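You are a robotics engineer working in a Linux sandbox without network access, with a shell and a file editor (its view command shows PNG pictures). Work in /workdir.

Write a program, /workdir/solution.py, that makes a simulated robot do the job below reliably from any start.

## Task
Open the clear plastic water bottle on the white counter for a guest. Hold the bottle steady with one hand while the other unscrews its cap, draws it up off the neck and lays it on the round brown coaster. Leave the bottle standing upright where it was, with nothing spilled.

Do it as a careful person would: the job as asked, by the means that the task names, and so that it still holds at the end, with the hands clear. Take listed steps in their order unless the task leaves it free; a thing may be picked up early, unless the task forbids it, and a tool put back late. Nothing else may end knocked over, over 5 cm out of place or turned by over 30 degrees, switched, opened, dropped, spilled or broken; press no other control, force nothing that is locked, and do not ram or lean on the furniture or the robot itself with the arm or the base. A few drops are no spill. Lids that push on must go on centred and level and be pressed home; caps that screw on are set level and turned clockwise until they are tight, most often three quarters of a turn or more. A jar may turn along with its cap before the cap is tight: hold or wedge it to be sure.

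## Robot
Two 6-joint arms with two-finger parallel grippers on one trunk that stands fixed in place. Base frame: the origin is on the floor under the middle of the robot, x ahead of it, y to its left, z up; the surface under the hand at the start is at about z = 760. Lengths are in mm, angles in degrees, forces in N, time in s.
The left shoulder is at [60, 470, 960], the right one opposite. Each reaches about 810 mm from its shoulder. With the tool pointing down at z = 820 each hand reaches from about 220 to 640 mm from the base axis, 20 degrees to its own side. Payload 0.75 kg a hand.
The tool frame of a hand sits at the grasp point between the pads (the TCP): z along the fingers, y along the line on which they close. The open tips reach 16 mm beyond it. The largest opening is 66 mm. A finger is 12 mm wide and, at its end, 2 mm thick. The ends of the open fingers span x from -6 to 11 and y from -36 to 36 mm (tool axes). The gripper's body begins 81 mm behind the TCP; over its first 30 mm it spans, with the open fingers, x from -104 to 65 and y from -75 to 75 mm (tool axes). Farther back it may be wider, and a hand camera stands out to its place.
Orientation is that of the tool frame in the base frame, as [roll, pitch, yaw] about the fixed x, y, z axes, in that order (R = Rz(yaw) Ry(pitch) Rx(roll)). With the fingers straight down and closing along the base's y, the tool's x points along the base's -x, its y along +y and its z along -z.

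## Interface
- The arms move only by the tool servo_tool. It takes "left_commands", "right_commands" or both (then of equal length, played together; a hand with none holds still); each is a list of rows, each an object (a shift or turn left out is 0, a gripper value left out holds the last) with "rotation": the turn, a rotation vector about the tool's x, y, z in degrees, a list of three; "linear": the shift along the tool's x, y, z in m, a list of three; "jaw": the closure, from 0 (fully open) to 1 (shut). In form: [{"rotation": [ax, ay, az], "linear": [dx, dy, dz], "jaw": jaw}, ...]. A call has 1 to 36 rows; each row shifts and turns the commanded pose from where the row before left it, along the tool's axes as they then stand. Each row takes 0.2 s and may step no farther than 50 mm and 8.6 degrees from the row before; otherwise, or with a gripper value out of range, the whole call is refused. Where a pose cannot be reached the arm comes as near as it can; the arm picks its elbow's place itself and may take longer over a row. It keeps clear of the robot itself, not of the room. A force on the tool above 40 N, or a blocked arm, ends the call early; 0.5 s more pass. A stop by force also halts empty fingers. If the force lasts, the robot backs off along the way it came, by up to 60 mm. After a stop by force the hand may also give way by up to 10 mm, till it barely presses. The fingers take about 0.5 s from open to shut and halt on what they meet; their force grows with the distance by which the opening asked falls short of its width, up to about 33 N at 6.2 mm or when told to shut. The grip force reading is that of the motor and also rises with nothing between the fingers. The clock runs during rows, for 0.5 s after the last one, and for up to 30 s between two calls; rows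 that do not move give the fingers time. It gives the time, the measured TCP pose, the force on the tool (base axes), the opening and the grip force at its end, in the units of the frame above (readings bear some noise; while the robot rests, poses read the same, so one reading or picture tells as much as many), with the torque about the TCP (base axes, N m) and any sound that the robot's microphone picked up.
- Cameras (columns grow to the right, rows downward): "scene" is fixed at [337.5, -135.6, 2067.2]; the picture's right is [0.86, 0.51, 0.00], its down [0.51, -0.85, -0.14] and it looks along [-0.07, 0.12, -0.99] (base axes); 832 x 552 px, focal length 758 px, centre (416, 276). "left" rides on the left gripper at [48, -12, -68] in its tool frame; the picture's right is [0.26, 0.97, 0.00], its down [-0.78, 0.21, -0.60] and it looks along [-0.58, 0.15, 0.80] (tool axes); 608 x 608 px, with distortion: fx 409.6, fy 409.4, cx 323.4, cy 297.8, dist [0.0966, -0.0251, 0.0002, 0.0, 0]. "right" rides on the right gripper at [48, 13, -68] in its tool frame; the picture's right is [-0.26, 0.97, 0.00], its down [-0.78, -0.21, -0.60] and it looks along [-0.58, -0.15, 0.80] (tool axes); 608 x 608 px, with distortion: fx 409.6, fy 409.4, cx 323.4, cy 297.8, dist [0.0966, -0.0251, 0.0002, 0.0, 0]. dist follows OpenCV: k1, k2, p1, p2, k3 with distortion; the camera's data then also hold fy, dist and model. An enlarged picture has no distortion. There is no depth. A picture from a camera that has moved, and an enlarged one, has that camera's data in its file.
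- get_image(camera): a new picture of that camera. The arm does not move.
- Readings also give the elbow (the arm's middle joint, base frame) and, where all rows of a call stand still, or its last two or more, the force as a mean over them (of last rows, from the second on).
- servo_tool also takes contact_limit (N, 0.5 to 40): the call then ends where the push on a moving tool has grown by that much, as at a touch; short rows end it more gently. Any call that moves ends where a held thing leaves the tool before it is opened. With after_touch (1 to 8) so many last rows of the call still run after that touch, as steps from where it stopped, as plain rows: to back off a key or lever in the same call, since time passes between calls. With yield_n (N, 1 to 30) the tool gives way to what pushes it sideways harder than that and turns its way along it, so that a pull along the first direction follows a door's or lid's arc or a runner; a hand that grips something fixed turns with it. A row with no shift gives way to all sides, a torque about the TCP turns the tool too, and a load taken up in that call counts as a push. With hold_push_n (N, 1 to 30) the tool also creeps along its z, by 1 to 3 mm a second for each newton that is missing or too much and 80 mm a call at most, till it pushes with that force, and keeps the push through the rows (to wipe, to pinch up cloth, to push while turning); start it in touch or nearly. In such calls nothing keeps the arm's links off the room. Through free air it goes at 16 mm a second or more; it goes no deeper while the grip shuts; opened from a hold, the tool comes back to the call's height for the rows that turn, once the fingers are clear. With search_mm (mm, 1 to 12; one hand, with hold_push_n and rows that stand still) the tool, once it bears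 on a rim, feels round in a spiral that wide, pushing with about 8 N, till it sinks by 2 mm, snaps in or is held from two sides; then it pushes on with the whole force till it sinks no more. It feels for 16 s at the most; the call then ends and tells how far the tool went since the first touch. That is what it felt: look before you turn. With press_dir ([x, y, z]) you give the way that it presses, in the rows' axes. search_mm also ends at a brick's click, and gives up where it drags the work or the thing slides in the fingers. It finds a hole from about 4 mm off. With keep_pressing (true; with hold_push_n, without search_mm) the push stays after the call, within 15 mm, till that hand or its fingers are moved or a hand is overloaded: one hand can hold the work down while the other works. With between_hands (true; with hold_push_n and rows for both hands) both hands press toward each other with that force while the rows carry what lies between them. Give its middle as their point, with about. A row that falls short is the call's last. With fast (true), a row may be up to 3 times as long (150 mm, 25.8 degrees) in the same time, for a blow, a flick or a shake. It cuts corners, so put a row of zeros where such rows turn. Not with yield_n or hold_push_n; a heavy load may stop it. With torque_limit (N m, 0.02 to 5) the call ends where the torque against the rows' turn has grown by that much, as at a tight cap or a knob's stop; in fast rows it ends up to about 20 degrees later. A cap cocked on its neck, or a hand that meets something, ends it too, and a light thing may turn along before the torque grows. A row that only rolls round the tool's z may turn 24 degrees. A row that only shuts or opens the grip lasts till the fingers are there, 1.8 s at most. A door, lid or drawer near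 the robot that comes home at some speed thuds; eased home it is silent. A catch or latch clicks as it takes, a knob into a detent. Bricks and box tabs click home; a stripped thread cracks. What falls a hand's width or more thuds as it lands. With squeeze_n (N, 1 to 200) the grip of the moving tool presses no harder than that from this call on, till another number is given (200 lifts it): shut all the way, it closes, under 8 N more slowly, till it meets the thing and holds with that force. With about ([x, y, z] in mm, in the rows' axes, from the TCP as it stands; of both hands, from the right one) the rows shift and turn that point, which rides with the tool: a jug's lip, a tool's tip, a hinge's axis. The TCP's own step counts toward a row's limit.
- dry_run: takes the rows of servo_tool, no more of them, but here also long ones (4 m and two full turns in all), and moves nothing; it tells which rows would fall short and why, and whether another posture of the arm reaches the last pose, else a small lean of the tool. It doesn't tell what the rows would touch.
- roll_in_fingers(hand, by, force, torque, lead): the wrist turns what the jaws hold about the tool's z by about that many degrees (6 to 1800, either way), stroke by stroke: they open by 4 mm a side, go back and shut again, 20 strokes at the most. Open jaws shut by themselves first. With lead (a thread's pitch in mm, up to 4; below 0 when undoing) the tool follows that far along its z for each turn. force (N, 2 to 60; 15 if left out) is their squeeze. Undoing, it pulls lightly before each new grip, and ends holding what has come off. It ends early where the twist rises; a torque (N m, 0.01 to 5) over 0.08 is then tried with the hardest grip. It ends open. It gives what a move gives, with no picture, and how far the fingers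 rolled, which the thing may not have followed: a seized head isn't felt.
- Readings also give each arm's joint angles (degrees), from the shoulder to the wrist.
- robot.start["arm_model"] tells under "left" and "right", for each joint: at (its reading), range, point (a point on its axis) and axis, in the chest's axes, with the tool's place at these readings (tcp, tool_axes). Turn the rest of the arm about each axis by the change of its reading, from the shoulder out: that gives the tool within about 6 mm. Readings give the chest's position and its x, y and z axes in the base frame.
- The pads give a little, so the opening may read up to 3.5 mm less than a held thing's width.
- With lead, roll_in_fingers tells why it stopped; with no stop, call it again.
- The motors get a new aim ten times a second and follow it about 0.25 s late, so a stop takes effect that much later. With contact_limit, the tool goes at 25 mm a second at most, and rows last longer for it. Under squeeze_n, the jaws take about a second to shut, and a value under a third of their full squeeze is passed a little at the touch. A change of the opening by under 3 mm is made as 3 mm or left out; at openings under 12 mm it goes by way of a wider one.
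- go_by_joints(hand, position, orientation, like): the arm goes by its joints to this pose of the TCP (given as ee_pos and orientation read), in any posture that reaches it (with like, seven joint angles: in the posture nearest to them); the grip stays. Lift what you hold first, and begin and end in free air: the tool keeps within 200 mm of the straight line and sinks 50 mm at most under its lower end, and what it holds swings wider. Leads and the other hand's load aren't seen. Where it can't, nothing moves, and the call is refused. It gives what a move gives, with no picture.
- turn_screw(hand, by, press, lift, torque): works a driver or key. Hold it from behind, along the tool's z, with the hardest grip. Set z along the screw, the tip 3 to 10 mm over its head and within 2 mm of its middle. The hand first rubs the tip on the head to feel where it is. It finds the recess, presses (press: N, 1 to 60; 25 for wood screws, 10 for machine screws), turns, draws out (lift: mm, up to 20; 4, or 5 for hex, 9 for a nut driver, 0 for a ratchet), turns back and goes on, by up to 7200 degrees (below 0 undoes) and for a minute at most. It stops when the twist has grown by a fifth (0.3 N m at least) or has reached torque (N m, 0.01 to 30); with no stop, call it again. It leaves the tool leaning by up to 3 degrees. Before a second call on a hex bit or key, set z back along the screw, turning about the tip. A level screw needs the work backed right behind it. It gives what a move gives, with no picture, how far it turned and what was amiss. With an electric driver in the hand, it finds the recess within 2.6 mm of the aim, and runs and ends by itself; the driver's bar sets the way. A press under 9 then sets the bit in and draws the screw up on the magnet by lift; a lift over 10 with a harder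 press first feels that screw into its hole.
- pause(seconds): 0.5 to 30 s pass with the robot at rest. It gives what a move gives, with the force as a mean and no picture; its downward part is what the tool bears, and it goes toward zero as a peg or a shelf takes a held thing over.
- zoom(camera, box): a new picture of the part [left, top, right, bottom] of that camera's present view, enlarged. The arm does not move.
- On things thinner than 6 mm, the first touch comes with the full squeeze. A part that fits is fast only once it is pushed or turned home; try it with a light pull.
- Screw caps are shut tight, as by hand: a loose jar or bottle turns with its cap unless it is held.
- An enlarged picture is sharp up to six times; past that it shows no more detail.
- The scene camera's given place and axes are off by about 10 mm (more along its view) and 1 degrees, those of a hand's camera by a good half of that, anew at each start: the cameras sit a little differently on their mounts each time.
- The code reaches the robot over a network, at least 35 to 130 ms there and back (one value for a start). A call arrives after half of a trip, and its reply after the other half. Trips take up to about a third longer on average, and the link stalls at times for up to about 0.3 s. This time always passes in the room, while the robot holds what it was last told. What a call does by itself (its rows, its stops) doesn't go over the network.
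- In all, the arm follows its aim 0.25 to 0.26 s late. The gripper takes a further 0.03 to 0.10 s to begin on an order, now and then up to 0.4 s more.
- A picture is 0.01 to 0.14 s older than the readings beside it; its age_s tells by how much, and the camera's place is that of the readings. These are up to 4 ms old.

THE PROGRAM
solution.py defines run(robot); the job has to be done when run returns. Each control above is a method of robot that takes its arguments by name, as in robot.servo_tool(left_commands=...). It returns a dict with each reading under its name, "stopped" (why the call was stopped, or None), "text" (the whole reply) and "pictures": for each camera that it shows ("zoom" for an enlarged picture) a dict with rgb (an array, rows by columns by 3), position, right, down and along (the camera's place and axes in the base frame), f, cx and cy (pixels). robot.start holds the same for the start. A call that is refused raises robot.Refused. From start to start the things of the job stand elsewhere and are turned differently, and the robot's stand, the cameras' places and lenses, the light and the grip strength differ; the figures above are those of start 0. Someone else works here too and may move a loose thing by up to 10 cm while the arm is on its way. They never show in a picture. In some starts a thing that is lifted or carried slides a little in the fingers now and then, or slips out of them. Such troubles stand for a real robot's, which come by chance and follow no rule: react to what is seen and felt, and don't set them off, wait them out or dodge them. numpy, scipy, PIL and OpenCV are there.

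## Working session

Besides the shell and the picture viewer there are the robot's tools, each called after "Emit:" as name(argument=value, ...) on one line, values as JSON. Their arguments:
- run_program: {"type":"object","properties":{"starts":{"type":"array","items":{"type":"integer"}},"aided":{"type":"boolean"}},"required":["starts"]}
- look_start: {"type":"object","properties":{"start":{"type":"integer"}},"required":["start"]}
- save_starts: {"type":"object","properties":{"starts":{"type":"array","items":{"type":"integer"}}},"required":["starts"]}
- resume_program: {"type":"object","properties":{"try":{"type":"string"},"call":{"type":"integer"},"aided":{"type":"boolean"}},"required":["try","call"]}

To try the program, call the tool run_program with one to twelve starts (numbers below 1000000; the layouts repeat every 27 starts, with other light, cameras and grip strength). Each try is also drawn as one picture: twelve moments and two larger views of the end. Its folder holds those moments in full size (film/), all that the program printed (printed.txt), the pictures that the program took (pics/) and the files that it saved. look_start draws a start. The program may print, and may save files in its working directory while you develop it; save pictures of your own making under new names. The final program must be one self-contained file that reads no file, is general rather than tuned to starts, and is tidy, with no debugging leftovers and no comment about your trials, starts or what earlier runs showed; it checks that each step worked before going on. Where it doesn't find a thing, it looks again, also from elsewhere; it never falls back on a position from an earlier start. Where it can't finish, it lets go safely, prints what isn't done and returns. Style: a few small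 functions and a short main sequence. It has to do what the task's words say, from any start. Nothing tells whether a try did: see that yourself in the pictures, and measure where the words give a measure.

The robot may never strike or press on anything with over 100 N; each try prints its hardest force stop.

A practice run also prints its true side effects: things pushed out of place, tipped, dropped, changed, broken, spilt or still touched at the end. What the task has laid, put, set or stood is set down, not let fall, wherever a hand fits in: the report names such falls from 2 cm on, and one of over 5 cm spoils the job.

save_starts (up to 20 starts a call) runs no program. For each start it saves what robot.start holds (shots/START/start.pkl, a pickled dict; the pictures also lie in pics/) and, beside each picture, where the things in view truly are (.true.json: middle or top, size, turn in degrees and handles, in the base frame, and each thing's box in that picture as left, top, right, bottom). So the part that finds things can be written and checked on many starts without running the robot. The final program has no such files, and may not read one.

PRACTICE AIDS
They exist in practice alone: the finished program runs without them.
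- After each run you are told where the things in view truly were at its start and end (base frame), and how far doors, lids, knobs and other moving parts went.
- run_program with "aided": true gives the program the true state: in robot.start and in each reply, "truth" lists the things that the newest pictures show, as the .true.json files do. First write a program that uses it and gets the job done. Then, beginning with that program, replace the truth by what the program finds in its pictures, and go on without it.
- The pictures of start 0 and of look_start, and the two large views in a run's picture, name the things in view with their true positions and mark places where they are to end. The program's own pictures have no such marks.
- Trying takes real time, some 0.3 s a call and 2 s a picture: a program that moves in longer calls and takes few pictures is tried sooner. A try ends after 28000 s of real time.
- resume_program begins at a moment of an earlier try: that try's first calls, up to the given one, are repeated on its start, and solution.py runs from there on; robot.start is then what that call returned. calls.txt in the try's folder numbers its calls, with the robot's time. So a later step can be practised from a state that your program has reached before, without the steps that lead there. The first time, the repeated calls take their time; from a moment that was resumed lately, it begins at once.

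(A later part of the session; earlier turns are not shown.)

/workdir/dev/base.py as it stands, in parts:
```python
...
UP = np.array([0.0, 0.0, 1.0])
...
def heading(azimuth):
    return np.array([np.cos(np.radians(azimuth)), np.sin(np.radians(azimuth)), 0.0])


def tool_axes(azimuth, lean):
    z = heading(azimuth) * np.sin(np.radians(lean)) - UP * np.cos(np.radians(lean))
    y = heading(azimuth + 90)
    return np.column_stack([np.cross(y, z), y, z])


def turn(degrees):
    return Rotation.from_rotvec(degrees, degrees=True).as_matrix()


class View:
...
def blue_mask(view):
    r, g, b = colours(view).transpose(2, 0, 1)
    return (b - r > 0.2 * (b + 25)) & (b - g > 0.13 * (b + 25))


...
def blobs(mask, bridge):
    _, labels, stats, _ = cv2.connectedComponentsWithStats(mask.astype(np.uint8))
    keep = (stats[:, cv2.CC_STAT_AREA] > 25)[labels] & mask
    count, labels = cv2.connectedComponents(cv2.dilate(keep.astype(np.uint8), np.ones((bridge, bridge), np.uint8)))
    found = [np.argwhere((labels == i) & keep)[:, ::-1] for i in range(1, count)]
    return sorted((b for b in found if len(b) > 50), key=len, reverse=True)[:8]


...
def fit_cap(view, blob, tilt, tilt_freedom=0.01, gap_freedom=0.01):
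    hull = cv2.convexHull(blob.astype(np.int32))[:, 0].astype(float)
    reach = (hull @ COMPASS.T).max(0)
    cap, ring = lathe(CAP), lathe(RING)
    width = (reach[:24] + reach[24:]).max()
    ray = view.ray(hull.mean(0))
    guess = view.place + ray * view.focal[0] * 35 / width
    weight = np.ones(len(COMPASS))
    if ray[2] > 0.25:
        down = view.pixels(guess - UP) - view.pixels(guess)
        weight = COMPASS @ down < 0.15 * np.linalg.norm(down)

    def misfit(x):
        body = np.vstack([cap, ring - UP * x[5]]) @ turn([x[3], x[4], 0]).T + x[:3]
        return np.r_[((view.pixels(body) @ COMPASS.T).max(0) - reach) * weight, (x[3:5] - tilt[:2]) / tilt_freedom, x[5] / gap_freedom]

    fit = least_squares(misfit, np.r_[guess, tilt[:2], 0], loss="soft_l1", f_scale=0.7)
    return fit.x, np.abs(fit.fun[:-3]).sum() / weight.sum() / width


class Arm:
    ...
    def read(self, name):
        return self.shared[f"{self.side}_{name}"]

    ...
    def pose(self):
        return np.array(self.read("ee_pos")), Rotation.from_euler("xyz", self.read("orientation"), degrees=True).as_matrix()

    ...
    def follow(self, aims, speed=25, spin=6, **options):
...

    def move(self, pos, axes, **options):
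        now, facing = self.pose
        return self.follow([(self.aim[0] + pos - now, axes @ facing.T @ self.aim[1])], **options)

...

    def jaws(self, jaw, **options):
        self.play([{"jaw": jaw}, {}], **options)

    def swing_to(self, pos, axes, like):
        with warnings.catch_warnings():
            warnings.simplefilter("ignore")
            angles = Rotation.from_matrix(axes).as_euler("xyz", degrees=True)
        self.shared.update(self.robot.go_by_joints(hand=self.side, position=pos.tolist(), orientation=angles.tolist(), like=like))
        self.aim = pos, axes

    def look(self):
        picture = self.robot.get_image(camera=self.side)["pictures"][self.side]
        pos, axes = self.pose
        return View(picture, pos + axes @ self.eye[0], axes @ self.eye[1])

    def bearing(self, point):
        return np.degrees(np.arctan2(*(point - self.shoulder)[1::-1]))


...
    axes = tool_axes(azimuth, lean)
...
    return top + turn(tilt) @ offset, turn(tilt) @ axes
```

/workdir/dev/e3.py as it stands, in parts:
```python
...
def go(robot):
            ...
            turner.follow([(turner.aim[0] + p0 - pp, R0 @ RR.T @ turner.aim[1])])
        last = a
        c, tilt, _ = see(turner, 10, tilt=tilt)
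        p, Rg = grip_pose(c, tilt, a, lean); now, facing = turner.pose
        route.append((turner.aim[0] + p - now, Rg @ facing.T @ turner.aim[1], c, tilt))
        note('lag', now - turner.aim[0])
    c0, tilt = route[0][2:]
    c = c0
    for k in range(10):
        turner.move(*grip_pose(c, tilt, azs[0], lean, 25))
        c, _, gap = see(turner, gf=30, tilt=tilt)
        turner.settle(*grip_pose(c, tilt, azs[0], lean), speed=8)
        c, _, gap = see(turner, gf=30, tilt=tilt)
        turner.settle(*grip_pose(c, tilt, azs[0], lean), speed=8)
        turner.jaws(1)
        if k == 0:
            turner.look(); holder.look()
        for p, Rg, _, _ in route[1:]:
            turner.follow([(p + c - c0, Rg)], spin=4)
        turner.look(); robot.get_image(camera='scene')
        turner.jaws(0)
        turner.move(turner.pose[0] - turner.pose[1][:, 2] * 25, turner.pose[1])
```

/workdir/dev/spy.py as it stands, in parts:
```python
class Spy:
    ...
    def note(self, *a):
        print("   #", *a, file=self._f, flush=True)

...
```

View /tmp/a.png

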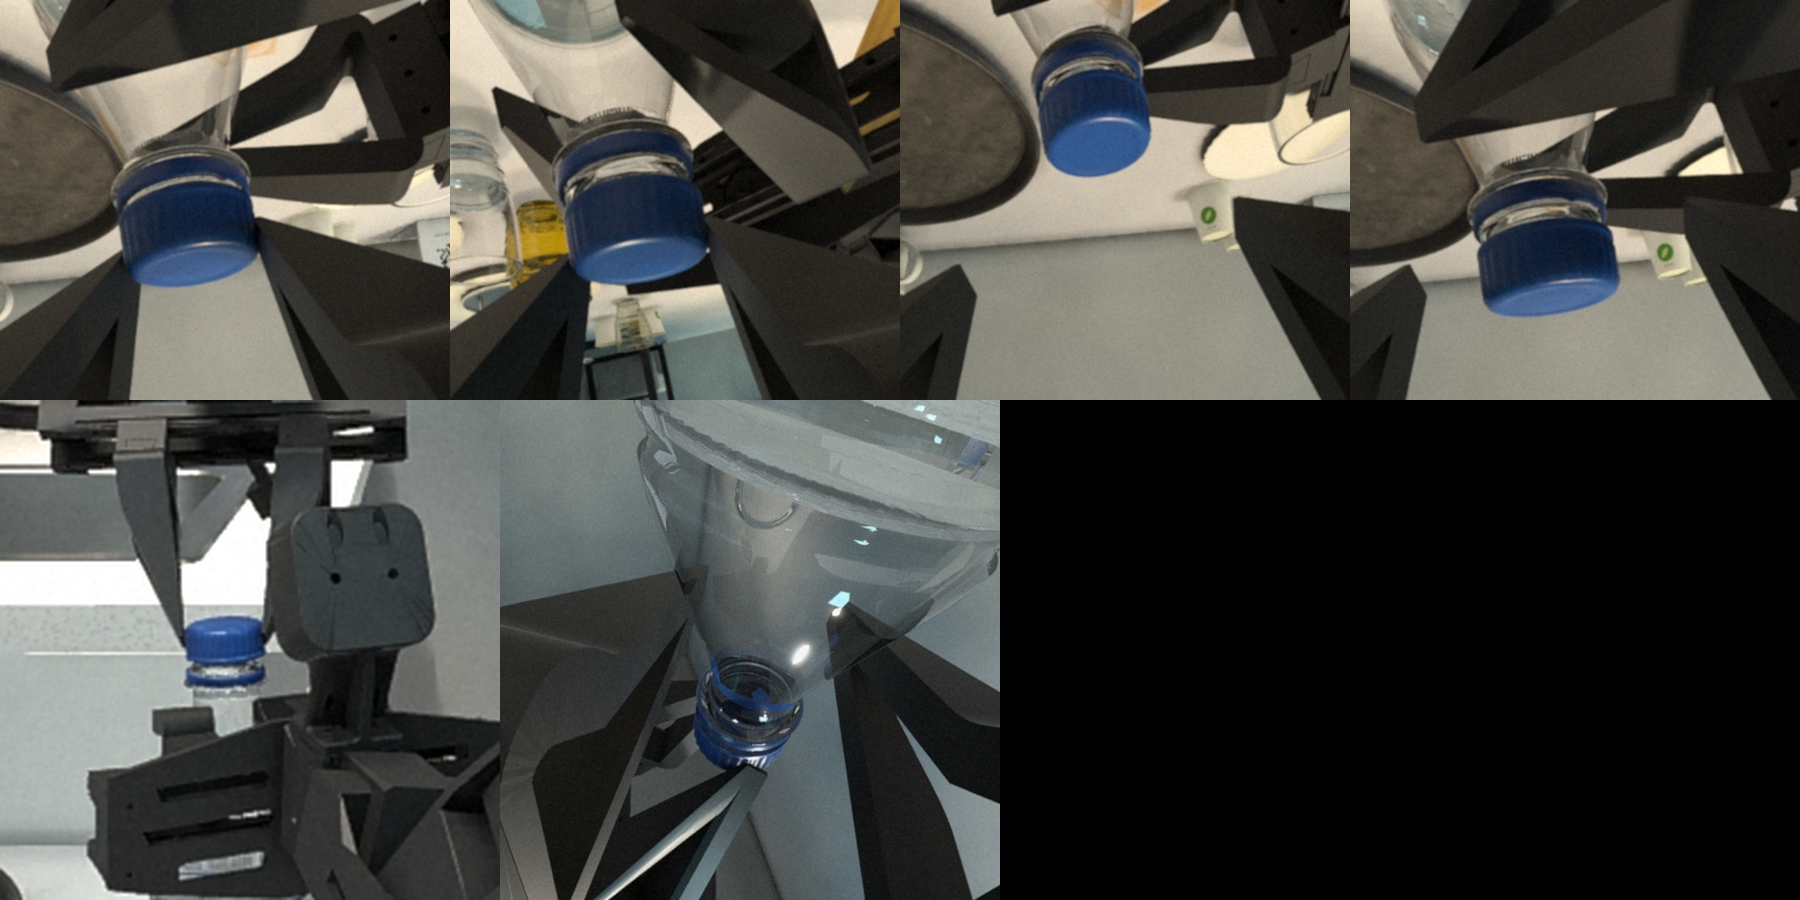

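```bash
cd /workdir; cat > dev/util.py <<'E'
import json,pickle,glob
from PIL import Image
np.set_printoptions(precision=1, suppress=True, linewidth=160)
def load(path):
    c=json.load(open(path+'.json')); c['rgb']=np.array(Image.open(path+'.png').convert('RGB')); return c
def outline(v,m):
    im=v.rgb.copy(); cs,_=cv2.findContours(m.astype(np.uint8),cv2.RETR_LIST,1); cv2.drawContours(im,cs,-1,(255,255,0),1); return im
E
cat > /tmp/t.py <<'E'
exec(open('dev/base.py').read()); exec(open('dev/util.py').read())
t=[]
for n in ('143_right','128_right','120_right'):
    v=View(load('runs/006_start26/pics/'+n)); m=blue_mask(v); t.append(outline(v,m)[:400])
    print([(len(b),fit_cap(v,b,np.zeros(3),5,30)) for b in blobs(m,31)])
Image.fromarray(np.hstack(t)).save('/tmp/a.png')
E
python3 /tmp/t.py
```

```text
[(13821, (array([451.8, -51.1, 974.7,  -0.9,   1.5,   2.7]), np.float64(0.00467422684380835)))]
[(16149, (array([442.1, -55.9, 987.3,  19.7,  -0.9,  -8. ]), np.float64(0.019493822468715758))), (1309, (array([ 471.8,   89.5, 1038.6,  -56. ,  -12. ,  -12.1]), np.float64(0.0550550372051084))), (388, (array([ 557.8,  516.3, 1296.4,   24.7,    8.6,   -7.2]), np.float64(0.01129798975633188))), (63, (array([ 533.1, 1165.1,  890.4,    3.8,   -8.8,   -4.7]), np.float64(0.032052813656291944)))]
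[(14084, (array([451.9, -51.3, 974.6,  -1.1,   2.4,   2.1]), np.float64(0.0021533151584921754)))]
```

View /tmp/a.png

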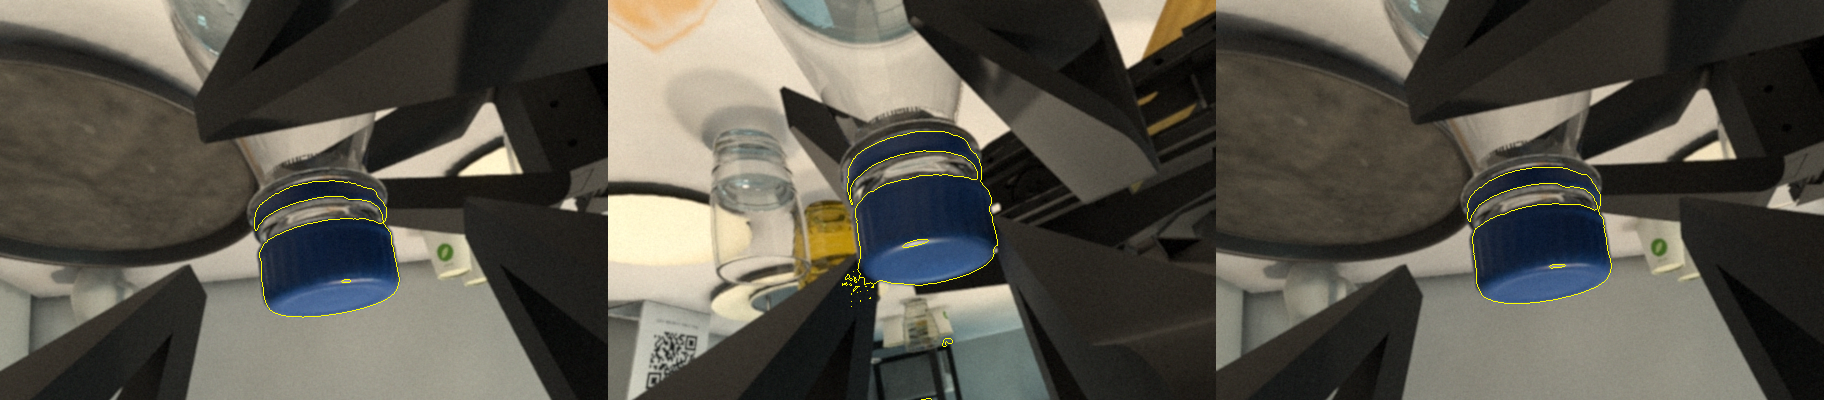

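```bash
cd /workdir; sed -n '/^74 /,/^91 /p' runs/006_start26/log.txt | cut -d'|' -f1 | cut -c1-80 | sed 's/servo //'
python3 - <<'E'
s=open('dev/base.py').read()
s=s.replace('''    fit = least_squares(misfit, np.r_[guess, tilt[:2], 0], loss="soft_l1", f_scale=0.7)
    return fit.x, np''','''    bounds = [-np.inf] * 5 + [-1.5], np.inf
    fit = least_squares(misfit, np.r_[guess + 8 * UP, tilt[:2], 0], bounds=bounds)
    fit = least_squares(misfit, fit.x, bounds=bounds, loss="soft_l1", f_scale=0.7)
    return fit.x, np''')
s=s.replace("(b - r > 0.2 * (b + 25)) & (b - g > 0.13 * (b + 25))","(b - r > 0.22 * (b + 30)) & (b - g > 0.14 * (b + 30))")
open('dev/base.py','w').write(s)
s=open('dev/e3.py').read()
s=s.replace("turner.look(); robot.get_image(camera='scene')","turner.look()").replace("""        for p, Rg, _, _ in route[1:]:
            turner.follow([(p + c - c0, Rg)], spin=4)""","""        turner.follow([(p + c - c0, Rg) for p, Rg, _, _ in route[1:]], spin=4)""").replace("range(10)","range(12)")
open('dev/e3.py','w').write(s)
E
cat dev/base.py dev/spy.py dev/e3.py > solution.py
```

```text
74 rx6 t=73 p=[440.1 -51.8 982.5] F=[ -7 -10   0] Tz=0.1 o=65.5 g=0.0 
75 rx1 t=74 p=[441.7 -53.2 978.4] F=[3 5 5] Tz=-0.15 o=65.5 g=0.1 
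76 rx1 t=74 p=[440.5 -53.5 976.4] F=[2 2 2] Tz=0.21 o=65.5 g=0.0 
77 rx1 t=75 p=[439.6 -54.8 972.7] F=[ 7 10  3] Tz=-0.17 o=65.5 g=0.0 
78 rx1 t=76 p=[438.5 -54.8 973. ] F=[ 0 -3 -5] Tz=0.16 o=65.5 g=0.0 
79 rx1 t=76 p=[439.4 -54.2 974.6] F=[-3 -2 -6] Tz=-0.01 o=65.5 g=0.0 
80 rx1 t=77 p=[441.1 -54.9 976. ] F=[ 3  5 -5] Tz=-0.21 o=65.5 g=0.0 
81 rx1 t=78 p=[440.9 -54.4 976.5] F=[ 2  3 -7] Tz=-0.14 o=65.5 g=0.1 
82 get_i right 
   # cap right [448.  -52.2 975.5] tilt [-2.   2.3] gap 1.3 e 0.003
83 rx1 t=79 p=[440.8 -53.  981. ] F=[ 1  1 -9] Tz=0.14 o=65.5 g=0.0 
84 rx1 t=80 p=[440.6 -53.  985.7] F=[ 6 11 -4] Tz=0.07 o=65.5 g=0.0 
85 rx1 t=81 p=[442.7 -55.  985.5] F=[11 18  0] Tz=-0.09 o=65.5 g=0.1 
86 rx1 t=81 p=[442.2 -56.  983.6] F=[10 16  2] Tz=-0.2 o=65.5 g=0.0 
87 rx1 t=82 p=[441.3 -56.5 983.7] F=[-4 -6 -6] Tz=0.15 o=65.5 g=0.1 
88 rx1 t=83 p=[440.2 -54.2 985.6] F=[ -5 -10  -4] Tz=0.09 o=65.5 g=0.1 
89 rx1 t=84 p=[440.9 -53.5 986.7] F=[ -7 -11  -2] Tz=-0.18 o=65.5 g=0.0 
90 rx1 t=84 p=[441.9 -53.1 985.1] F=[ -9 -13  -2] Tz=-0.02 o=65.5 g=0.0 
91 rx2 jaw=1.00 t=86 p=[442.8 -53.4 985. ] F=[-7 -7  1] Tz=-0.05 o=30.5 g=
```

Emit:
run_program(starts=[15], aided=true)

```text
start 15: the program ran to its end; ended at 5 s after 3 calls; force stops 0; side effects: none; picture: runs/007_start15/film.png
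truly, at the start (base frame, mm): water bottle middle [452.0, -6.0, 866.0], turned -144.0 degrees; coaster middle [438.0, -180.0, 763.0], turned 40.0 degrees; lid middle [452.0, -6.0, 970.0], turned -144.0 degrees; used clear glass middle [600.0, 180.0, 819.0], turned 0.0 degrees; amber glass middle [590.0, 320.0, 821.0], turned 20.0 degrees
truly, at the end (base frame, mm): water bottle middle [452.0, -6.0, 866.0], turned -144.0 degrees; coaster middle [438.0, -180.0, 763.0], turned 40.0 degrees; lid middle [452.0, -6.0, 970.0], turned -144.0 degrees; used clear glass middle [600.0, 180.0, 819.0], turned 0.0 degrees; top right drawer unit drawer middle [489.0, -100.0, 648.0], slid to 0.0 (shut 0.0, open 455.0)
truly, parts that move: top right drawer unit drawer slides from 0 (shut) to 455 (open) mm: 0 at the start, 0 to 0 on the way, 0 at the end
bad fit
```

```bash
cd /workdir; cut -c1-120 runs/007_start15/log.txt; cat > /tmp/t.py <<'E'
exec(open('dev/base.py').read()); exec(open('dev/util.py').read())
v=View(load(sorted(glob.glob('runs/007_start15/pics/*left.png'))[-1][:-4])); m=blue_mask(v)
Image.fromarray(outline(v,m)).save('/tmp/a.png')
E
python3 /tmp/t.py
```

```text
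1 go_by left t=4 p=[ 390.9   94.5 1019. ] F=[  8 -10  -5] Tz=0.16 o=66.0 g=0.1 | w [452  -6 866] y-144 t0 | l [452  -6 9
2 servo lx2 t=5 p=[ 406.6   67.6 1010. ] F=[-8  8  4] Tz=0.02 o=66.0 g=0.0 | w [452  -6 866] y-144 t0 | l [452  -6 970] 
3 get_i left | w [452  -6 866] y-144 t0 | l [452  -6 970] y-144 t0 
   # cap left [444.6 -18.8 996. ] tilt [-9.3  4.9] gap -0.0 e 0.0178
```

View /tmp/a.png

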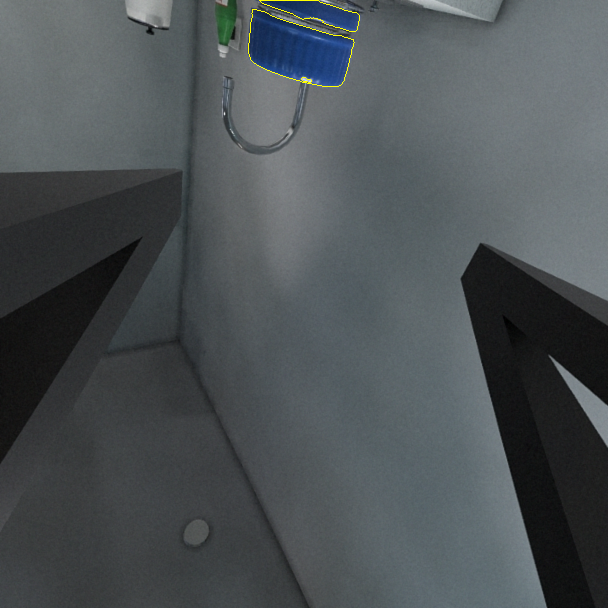

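```bash
cd /workdir; python3 - <<'E'
s=open('dev/base.py').read()
s=s.replace("ray[2] > 0.25","ray[2] > 0.05")
a=s.index("    def move("); b=s.index("    def jaws(")
s=s[:a]+'''    def aim_for(self, pos, axes):
        now, facing = self.pose
        return self.aim[0] + pos - now, axes @ facing.T @ self.aim[1]

    def move(self, pos, axes, **options):
        return self.follow([self.aim_for(pos, axes)], **options)

    def come_in(self, aim, run_up=25):
        pos, axes = aim
        return self.follow([(pos - run_up * axes[:, 2], axes), aim], speed=10)

'''+s[b:]
open('dev/base.py','w').write(s)
E
cat > dev/e3.py <<'E'


def run(robot):
    try:
        go(robot)
    except AssertionError:
        print('bad fit')

def go(robot):
    robot = Spy(robot); note = robot.note
    T = {t['name']: np.array(t['centre']) for t in robot.start['truth']}
    top = T['lid'] + [0, 0, 6.3]
    shared = dict(robot.start)
    holder, turner = Arm(robot, 'left', shared), Arm(robot, 'right', shared)
    def see(arm, tf=0.01, gf=0.01, tilt=None):
        v = arm.look()
        fits = [fit_cap(v, b, arm.tilt if tilt is None else tilt, tf, gf) for b in blobs(blue_mask(v), 41)]
        x, e = min(fits, key=lambda f: f[1] + np.linalg.norm(f[0][:3] - top) / 5000)
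        note('cap', arm.side, x[:3], 'tilt', x[3:5], 'gap', x[5].round(1), 'e', e.round(4))
        assert e < 0.015 and np.abs(x[3:5]).max() < 12
        return x[:3], np.r_[x[3:5], 0], x[5]
    az = holder.bearing(top) - 12
    R = tool_axes(az, 90)
    holder.swing_to(top + UP * 60 - heading(az) * 120, R, [-az, 0, 0, 135, 0, -55, 0])
    holder.move(top - UP * 5 - heading(az) * 80, R)
    c, holder.tilt, _ = see(holder, 3)
    R = turn(holder.tilt) @ R; up = turn(holder.tilt) @ UP
    holder.come_in(holder.aim_for(c - up * 51 - R[:, 2] * 40, R))
    for k in range(4):
        c, _, _ = see(holder)
        miss = R.T @ (c - up * 51 - holder.pose[0]); note('miss', miss)
        if (np.abs(miss) < [3, 1.5, 4]).all(): break
        holder.come_in(holder.aim_for(c - up * 51, R))
    holder.jaws(1)
    lean = 40; mid = turner.bearing(top)
    azs = mid + np.array([-30, -5, 20, 45])
    turner.move(*grip_pose(top, turner.tilt, azs[0], lean, 70))
    c, tilt, _ = see(turner, 10)
    turner.move(*grip_pose(c, tilt, azs[0], lean, 25))
    route = []
    for a in azs:
        if route:
            p0, R0 = grip_pose(c, tilt, a, lean, 25); pp, RR = grip_pose(c, tilt, last, lean, 25)
            turner.follow([(turner.aim[0] + p0 - pp, R0 @ RR.T @ turner.aim[1])])
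        last = a
        c, tilt, _ = see(turner, 10, tilt=tilt)
        route.append((*turner.aim_for(*grip_pose(c, tilt, a, lean)), c, tilt))
        note('lag', turner.pose[0] - turner.aim[0])
    c0, tilt = route[0][2:]
    start = route[0][:2]
    for k in range(12):
        turner.follow([(start[0] - 25 * start[1][:, 2], start[1])])
        for j in range(5):
            turner.come_in(start)
            c, _, gap = see(turner, gf=30, tilt=tilt)
            goal = grip_pose(c, tilt, azs[0], lean)
            miss = goal[0] - turner.pose[0]; note('miss', miss)
            start = turner.aim_for(*goal)
            if np.abs(miss).max() < 1.6: break
        turner.jaws(1)
        turner.follow([(p + c - c0, Rg) for p, Rg, _, _ in route[1:]], spin=4)
        turner.look()
        turner.jaws(0)
        turner.move(turner.pose[0] - turner.pose[1][:, 2] * 25, turner.pose[1])
E
cat dev/base.py dev/spy.py dev/e3.py > solution.py
```

```text
(no output)
```

Emit:
run_program(starts=[15], aided=true)

```text
start 15: the program ran to its end; ended at 129 s after 87 calls; force stops 0; side effects: spare water is still touched; picture: runs/008_start15/film.png
truly, at the start (base frame, mm): water bottle middle [452.0, -6.0, 866.0], turned -144.0 degrees; coaster middle [438.0, -180.0, 763.0], turned 40.0 degrees; lid middle [452.0, -6.0, 970.0], turned -144.0 degrees; used clear glass middle [600.0, 180.0, 819.0], turned 0.0 degrees; amber glass middle [590.0, 320.0, 821.0], turned 20.0 degrees
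truly, at the end (base frame, mm): water bottle middle [448.0, -11.0, 867.0], turned -97.0 degrees; coaster middle [438.0, -180.0, 763.0], turned 40.0 degrees; lid middle [514.0, -71.0, 766.0], turned 118.0 degrees; used clear glass middle [600.0, 180.0, 819.0], turned 0.0 degrees; round tray middle [730.0, -200.0, 772.0], turned 0.0 degrees; amber glass middle [590.0, 320.0, 821.0], turned 20.0 degrees; paper plate middle [760.0, 260.0, 768.0], turned 0.0 degrees
truly, parts that move: top right drawer unit drawer slides from 0 (shut) to 455 (open) mm: 0 at the start, 0 to 0 on the way, 0 at the end; second right drawer unit drawer slides from 0 (shut) to 455 (open) mm: 0 at the start, 0 to 0 on the way, 0 at the end
bad fit
```

```bash
cd /workdir; cat dev/base.py; echo ------; cat dev/spy.py; echo -----; cat dev/e3.py
```

```text
import warnings

import cv2
import numpy as np
from scipy.ndimage import map_coordinates
from scipy.optimize import least_squares
from scipy.spatial.transform import Rotation

UP = np.array([0.0, 0.0, 1.0])
COUNTER_Z = 760.0
CAP_TOP_Z = COUNTER_Z + 216
COASTER_TOP_Z = COUNTER_Z + 6
CAP = [(13.3, 0.0), (15.0, -0.9), (15.6, -2.5), (15.8, -13.0)]
RING = [(15.9, -15.0), (15.9, -19.3)]
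COASTER = [(50.0, 0.0), (50.0, -5.0)]
TIP = 16.0


def heading(azimuth):
    return np.array([np.cos(np.radians(azimuth)), np.sin(np.radians(azimuth)), 0.0])


def tool_axes(azimuth, lean):
    z = heading(azimuth) * np.sin(np.radians(lean)) - UP * np.cos(np.radians(lean))
    y = heading(azimuth + 90)
    return np.column_stack([np.cross(y, z), y, z])


def turn(degrees):
    return Rotation.from_rotvec(degrees, degrees=True).as_matrix()


class View:
    def __init__(self, picture, place=None, axes=None):
        self.picture, self.rgb = picture, picture["rgb"]
        self.place = np.array(picture["position"]) if place is None else place
        self.axes = np.column_stack([picture[k] for k in ("right", "down", "along")]) if axes is None else axes
        self.focal = np.array([picture["f"], picture.get("fy", picture["f"])])
        self.centre = np.array([picture["cx"], picture["cy"]])
        self.k1, self.k2 = picture.get("dist", (0, 0))[:2]

    def _stretch(self, flat):
        r2 = np.minimum((flat ** 2).sum(-1, keepdims=True), 2)
        return 1 + self.k1 * r2 + self.k2 * r2 ** 2

    def pixels(self, points):
        local = (points - self.place) @ self.axes
        flat = local[..., :2] / np.maximum(local[..., 2:], 1)
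        return flat * self._stretch(flat) * self.focal + self.centre

    def ray(self, pixel):
        flat = seen = (pixel - self.centre) / self.focal
        for _ in range(6):
            flat = seen / self._stretch(flat)
        way = self.axes @ np.append(flat, 1)
        return way / np.linalg.norm(way)


def finger_outline():
    near, far = np.array([5.1, 33.45, 16.35]), np.array([-5.1, 33.1, 15.8])
    back, tip = np.linspace(2, 30, 10), np.linspace(0.25, 0.85, 5)
    edges = [(near, np.array([0.2, 0.43, -1]), back, -1), (near, far - near, tip, 1),
             (far, np.array([-0.343, 0.09, -1]), back, 1)]
    points, ways = [], []
    for side in (-1, 1):
        for start, way, steps, sense in edges:
            points += [(start + way * t) * [1, side, 1] for t in steps]
            ways += [way * [1, side, 1] * sense * side / np.linalg.norm(way)] * len(steps)
    return np.array(points), np.array(ways)


def sample(image, pixels):
    return map_coordinates(image, [pixels[..., 1], pixels[..., 0]], order=1, mode="nearest")


def fit_fingers(view):
    grey = np.log(cv2.GaussianBlur(view.rgb.mean(2).astype(np.float32), (0, 0), 1) + 15)
    points, ways = finger_outline()
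    along = view.pixels(points + ways) - view.pixels(points)
    out = along[:, ::-1] * [-1, 1] / np.linalg.norm(along, axis=1, keepdims=True)
    shifts = np.stack(np.meshgrid(*[np.arange(-19.5, 20, 1.5)] * 3), -1).reshape(-1, 1, 3)
    tried = view.pixels(points + shifts)
    contrast = np.clip(sample(grey, tried + 6 * out) - sample(grey, tried - 6 * out), -0.4, 0.4)
    error = np.append(shifts[contrast.mean(1).argmax(), 0], np.zeros(3))

    def drawn(e):
        return view.pixels(points @ turn(e[3:]).T + e[:3])

    for span in (9, 4):
        line = drawn(error)[:, None] + np.arange(-span, span, 0.25)[:, None] * out[:, None]
        step = np.exp(sample(grey, line + out[:, None])) - np.exp(sample(grey, line - out[:, None]))
        edge, sharp = line[np.arange(len(line)), step.argmax(1)], step.max(1) > 5
        fit = least_squares(lambda e: np.append(((drawn(e) - edge) * out).sum(1) * sharp, 2 * e[3:]),
                            error, loss="cauchy", f_scale=1.0)
        error = fit.x
    return error, np.mean(sharp & (np.abs(fit.fun[:-3]) < 1.5))


def colours(view):
    rgb = cv2.GaussianBlur(view.rgb.astype(np.float32), (0, 0), 0.8)
    flat = rgb[::4, ::4].reshape(-1, 3)
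    plain = flat[(flat.min(1) > 0.7 * flat.max(1)) & (flat.max(1) > 50) & (flat.max(1) < 250)]
    if len(plain) > 100:
        white = np.median(plain / plain.mean(1, keepdims=True), 0)
        rgb /= white
    return rgb


def blue_mask(view):
    r, g, b = colours(view).transpose(2, 0, 1)
    return (b - r > 0.22 * (b + 30)) & (b - g > 0.14 * (b + 30))


def cork_mask(view):
    r, g, b = cv2.GaussianBlur(colours(view), (0, 0), 1.2).transpose(2, 0, 1)
    return (r > 50) & (b < 0.76 * r) & (b > 0.36 * r) & (g < 0.9 * r) & (g > 0.66 * r)


def blobs(mask, bridge):
    _, labels, stats, _ = cv2.connectedComponentsWithStats(mask.astype(np.uint8))
    keep = (stats[:, cv2.CC_STAT_AREA] > 25)[labels] & mask
    count, labels = cv2.connectedComponents(cv2.dilate(keep.astype(np.uint8), np.ones((bridge, bridge), np.uint8)))
    found = [np.argwhere((labels == i) & keep)[:, ::-1] for i in range(1, count)]
    return sorted((b for b in found if len(b) > 50), key=len, reverse=True)[:8]


ANGLES = np.radians(np.arange(0, 360, 7.5))
COMPASS = np.column_stack([np.cos(ANGLES), np.sin(ANGLES)])


def lathe(profile):
    return np.vstack([np.column_stack([r * COMPASS, np.full(len(COMPASS), z)]) for r, z in profile])


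def fit_cap(view, blob, tilt, tilt_freedom=0.01, gap_freedom=0.01):
    hull = cv2.convexHull(blob.astype(np.int32))[:, 0].astype(float)
    reach = (hull @ COMPASS.T).max(0)
    cap, ring = lathe(CAP), lathe(RING)
    width = (reach[:24] + reach[24:]).max()
    ray = view.ray(hull.mean(0))
    guess = view.place + ray * view.focal[0] * 35 / width
    weight = np.ones(len(COMPASS))
    if ray[2] > 0.05:
        down = view.pixels(guess - UP) - view.pixels(guess)
        weight = COMPASS @ down < 0.15 * np.linalg.norm(down)

    def misfit(x):
        body = np.vstack([cap, ring - UP * x[5]]) @ turn([x[3], x[4], 0]).T + x[:3]
        return np.r_[((view.pixels(body) @ COMPASS.T).max(0) - reach) * weight, (x[3:5] - tilt[:2]) / tilt_freedom, x[5] / gap_freedom]

    bounds = [-np.inf] * 5 + [-1.5], np.inf
    fit = least_squares(misfit, np.r_[guess + 8 * UP, tilt[:2], 0], bounds=bounds)
    fit = least_squares(misfit, fit.x, bounds=bounds, loss="soft_l1", f_scale=0.7)
    return fit.x, np.abs(fit.fun[:-3]).sum() / weight.sum() / width


class Arm:
    def __init__(self, robot, side, shared):
        self.robot, self.side, self.shared = robot, side, shared
        self.aim = self.pose
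        self.shoulder = np.add(robot.start["arm_model"][side]["point"][1], robot.start["chest position"])
        pos, axes = self.pose
        view = View(robot.start["pictures"][side])
        view = View(view.picture, axes.T @ (view.place - pos), axes.T @ view.axes)
        error, quality = fit_fingers(view)
        self.eye = turn(error[3:]).T @ (view.place - error[:3]), turn(error[3:]).T @ view.axes
        self.tilt = np.zeros(3)

    def read(self, name):
        return self.shared[f"{self.side}_{name}"]

    @property
    def pose(self):
        return np.array(self.read("ee_pos")), Rotation.from_euler("xyz", self.read("orientation"), degrees=True).as_matrix()

    def play(self, rows, **options):
        for first in range(0, len(rows), 36):
            self.shared.update(self.robot.servo_tool(**{f"{self.side}_commands": rows[first:first + 36]}, **options))
            if self.shared["stopped"]:
                self.aim = self.pose
                return False
        return True

    def follow(self, aims, speed=25, spin=6, **options):
        rows = []
        for pos, axes in aims:
            shift = pos - self.aim[0]
            twist = Rotation.from_matrix(self.aim[1].T @ axes).as_rotvec(degrees=True)
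            count = int(max(np.linalg.norm(shift) / speed, np.linalg.norm(twist) / spin)) + 1
            for i in range(count):
                step = (self.aim[1] @ turn(twist * i / count)).T @ shift / count
                rows.append({"linear": (step / 1000).tolist(), "rotation": (twist / count).tolist()})
            self.aim = pos, axes
        return self.play(rows, **options)

    def aim_for(self, pos, axes):
        now, facing = self.pose
        return self.aim[0] + pos - now, axes @ facing.T @ self.aim[1]

    def move(self, pos, axes, **options):
        return self.follow([self.aim_for(pos, axes)], **options)

    def come_in(self, aim, run_up=25):
        pos, axes = aim
        return self.follow([(pos - run_up * axes[:, 2], axes), aim], speed=10)

    def jaws(self, jaw, **options):
        self.play([{"jaw": jaw}, {}], **options)

    def swing_to(self, pos, axes, like):
        with warnings.catch_warnings():
            warnings.simplefilter("ignore")
            angles = Rotation.from_matrix(axes).as_euler("xyz", degrees=True)
        self.shared.update(self.robot.go_by_joints(hand=self.side, position=pos.tolist(), orientation=angles.tolist(), like=like))
        self.aim = pos, axes

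    def look(self):
        picture = self.robot.get_image(camera=self.side)["pictures"][self.side]
        pos, axes = self.pose
        return View(picture, pos + axes @ self.eye[0], axes @ self.eye[1])

    def bearing(self, point):
        return np.degrees(np.arctan2(*(point - self.shoulder)[1::-1]))


def grip_pose(top, tilt, azimuth, lean, back=0.0):
    axes = tool_axes(azimuth, lean)
    offset = -9.5 * UP + 5 * np.sin(np.radians(lean)) * (heading(azimuth) + UP) - (TIP + back) * axes[:, 2]
    return top + turn(tilt) @ offset, turn(tilt) @ axes
------


class Spy:
    def __init__(self, robot):
        self._r, self._f, self._n, self._pics = robot, open("log.txt", "w"), 0, []
        self.start, self.Refused = robot.start, robot.Refused
        np.set_printoptions(precision=1, suppress=True, linewidth=200)

    def note(self, *a):
        print("   #", *a, file=self._f, flush=True)

    def __getattr__(self, name):
        def call(**kw):
            self._n += 1
            try:
                r = getattr(self._r, name)(**kw)
            except self.Refused as e:
                self.note("REFUSED", name, e)
                raise
            s = f"{self._n} {name[:5]} "
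            for k, v in kw.items():
                s += f"{k[0]}x{len(v)}{' jaw=%.2f' % v[0]['jaw'] if 'jaw' in v[0] else ''} " if k.endswith("commands") else f"{v} " if k in ("camera", "hand") else "" if isinstance(v, list) else f"{k}={v} "
            for h in ("left", "right"):
                if (h + "_commands" in kw or kw.get("hand") == h) and h + "_ee_pos" in r:
                    s += f"t={r['time']:.0f} p={np.array(r[h + '_ee_pos'])} F={np.round(r[h + '_wrist_force']).astype(int)} Tz={r[h + '_torque'][2]} o={r[h + '_opening']} g={r[h + '_finger_force']} "
            for t in r.get("truth", []):
                if t["name"] in ("lid", "water bottle"):
                    s += f"| {t['name'][0]} {np.array(t['centre']).astype(int)} y{t['yaw']:.0f} t{t['tilt']} "
            if r.get("stopped"):
                s += f" STOP {r['stopped']}"
            extra = [l for l in r.get("text", "").split("\n") if l and not l.startswith(("time", "left_", "right_", "chest", "taken", "left joints", "right joints"))]
            print(s, *extra, file=self._f, flush=True)
            return r
        return call
-----


def run(robot):
    try:
        go(robot)
    except AssertionError:
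        print('bad fit')

def go(robot):
    robot = Spy(robot); note = robot.note
    T = {t['name']: np.array(t['centre']) for t in robot.start['truth']}
    top = T['lid'] + [0, 0, 6.3]
    shared = dict(robot.start)
    holder, turner = Arm(robot, 'left', shared), Arm(robot, 'right', shared)
    def see(arm, tf=0.01, gf=0.01, tilt=None):
        v = arm.look()
        fits = [fit_cap(v, b, arm.tilt if tilt is None else tilt, tf, gf) for b in blobs(blue_mask(v), 41)]
        x, e = min(fits, key=lambda f: f[1] + np.linalg.norm(f[0][:3] - top) / 5000)
        note('cap', arm.side, x[:3], 'tilt', x[3:5], 'gap', x[5].round(1), 'e', e.round(4))
        assert e < 0.015 and np.abs(x[3:5]).max() < 12
        return x[:3], np.r_[x[3:5], 0], x[5]
    az = holder.bearing(top) - 12
    R = tool_axes(az, 90)
    holder.swing_to(top + UP * 60 - heading(az) * 120, R, [-az, 0, 0, 135, 0, -55, 0])
    holder.move(top - UP * 5 - heading(az) * 80, R)
    c, holder.tilt, _ = see(holder, 3)
    R = turn(holder.tilt) @ R; up = turn(holder.tilt) @ UP
    holder.come_in(holder.aim_for(c - up * 51 - R[:, 2] * 40, R))
    for k in range(4):
        c, _, _ = see(holder)
        miss = R.T @ (c - up * 51 - holder.pose[0]); note('miss', miss)
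        if (np.abs(miss) < [3, 1.5, 4]).all(): break
        holder.come_in(holder.aim_for(c - up * 51, R))
    holder.jaws(1)
    lean = 40; mid = turner.bearing(top)
    azs = mid + np.array([-30, -5, 20, 45])
    turner.move(*grip_pose(top, turner.tilt, azs[0], lean, 70))
    c, tilt, _ = see(turner, 10)
    turner.move(*grip_pose(c, tilt, azs[0], lean, 25))
    route = []
    for a in azs:
        if route:
            p0, R0 = grip_pose(c, tilt, a, lean, 25); pp, RR = grip_pose(c, tilt, last, lean, 25)
            turner.follow([(turner.aim[0] + p0 - pp, R0 @ RR.T @ turner.aim[1])])
        last = a
        c, tilt, _ = see(turner, 10, tilt=tilt)
        route.append((*turner.aim_for(*grip_pose(c, tilt, a, lean)), c, tilt))
        note('lag', turner.pose[0] - turner.aim[0])
    c0, tilt = route[0][2:]
    start = route[0][:2]
    for k in range(12):
        turner.follow([(start[0] - 25 * start[1][:, 2], start[1])])
        for j in range(5):
            turner.come_in(start)
            c, _, gap = see(turner, gf=30, tilt=tilt)
            goal = grip_pose(c, tilt, azs[0], lean)
            miss = goal[0] - turner.pose[0]; note('miss', miss)
            start = turner.aim_for(*goal)
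            if np.abs(miss).max() < 1.6: break
        turner.jaws(1)
        turner.follow([(p + c - c0, Rg) for p, Rg, _, _ in route[1:]], spin=4)
        turner.look()
        turner.jaws(0)
        turner.move(turner.pose[0] - turner.pose[1][:, 2] * 25, turner.pose[1])
```

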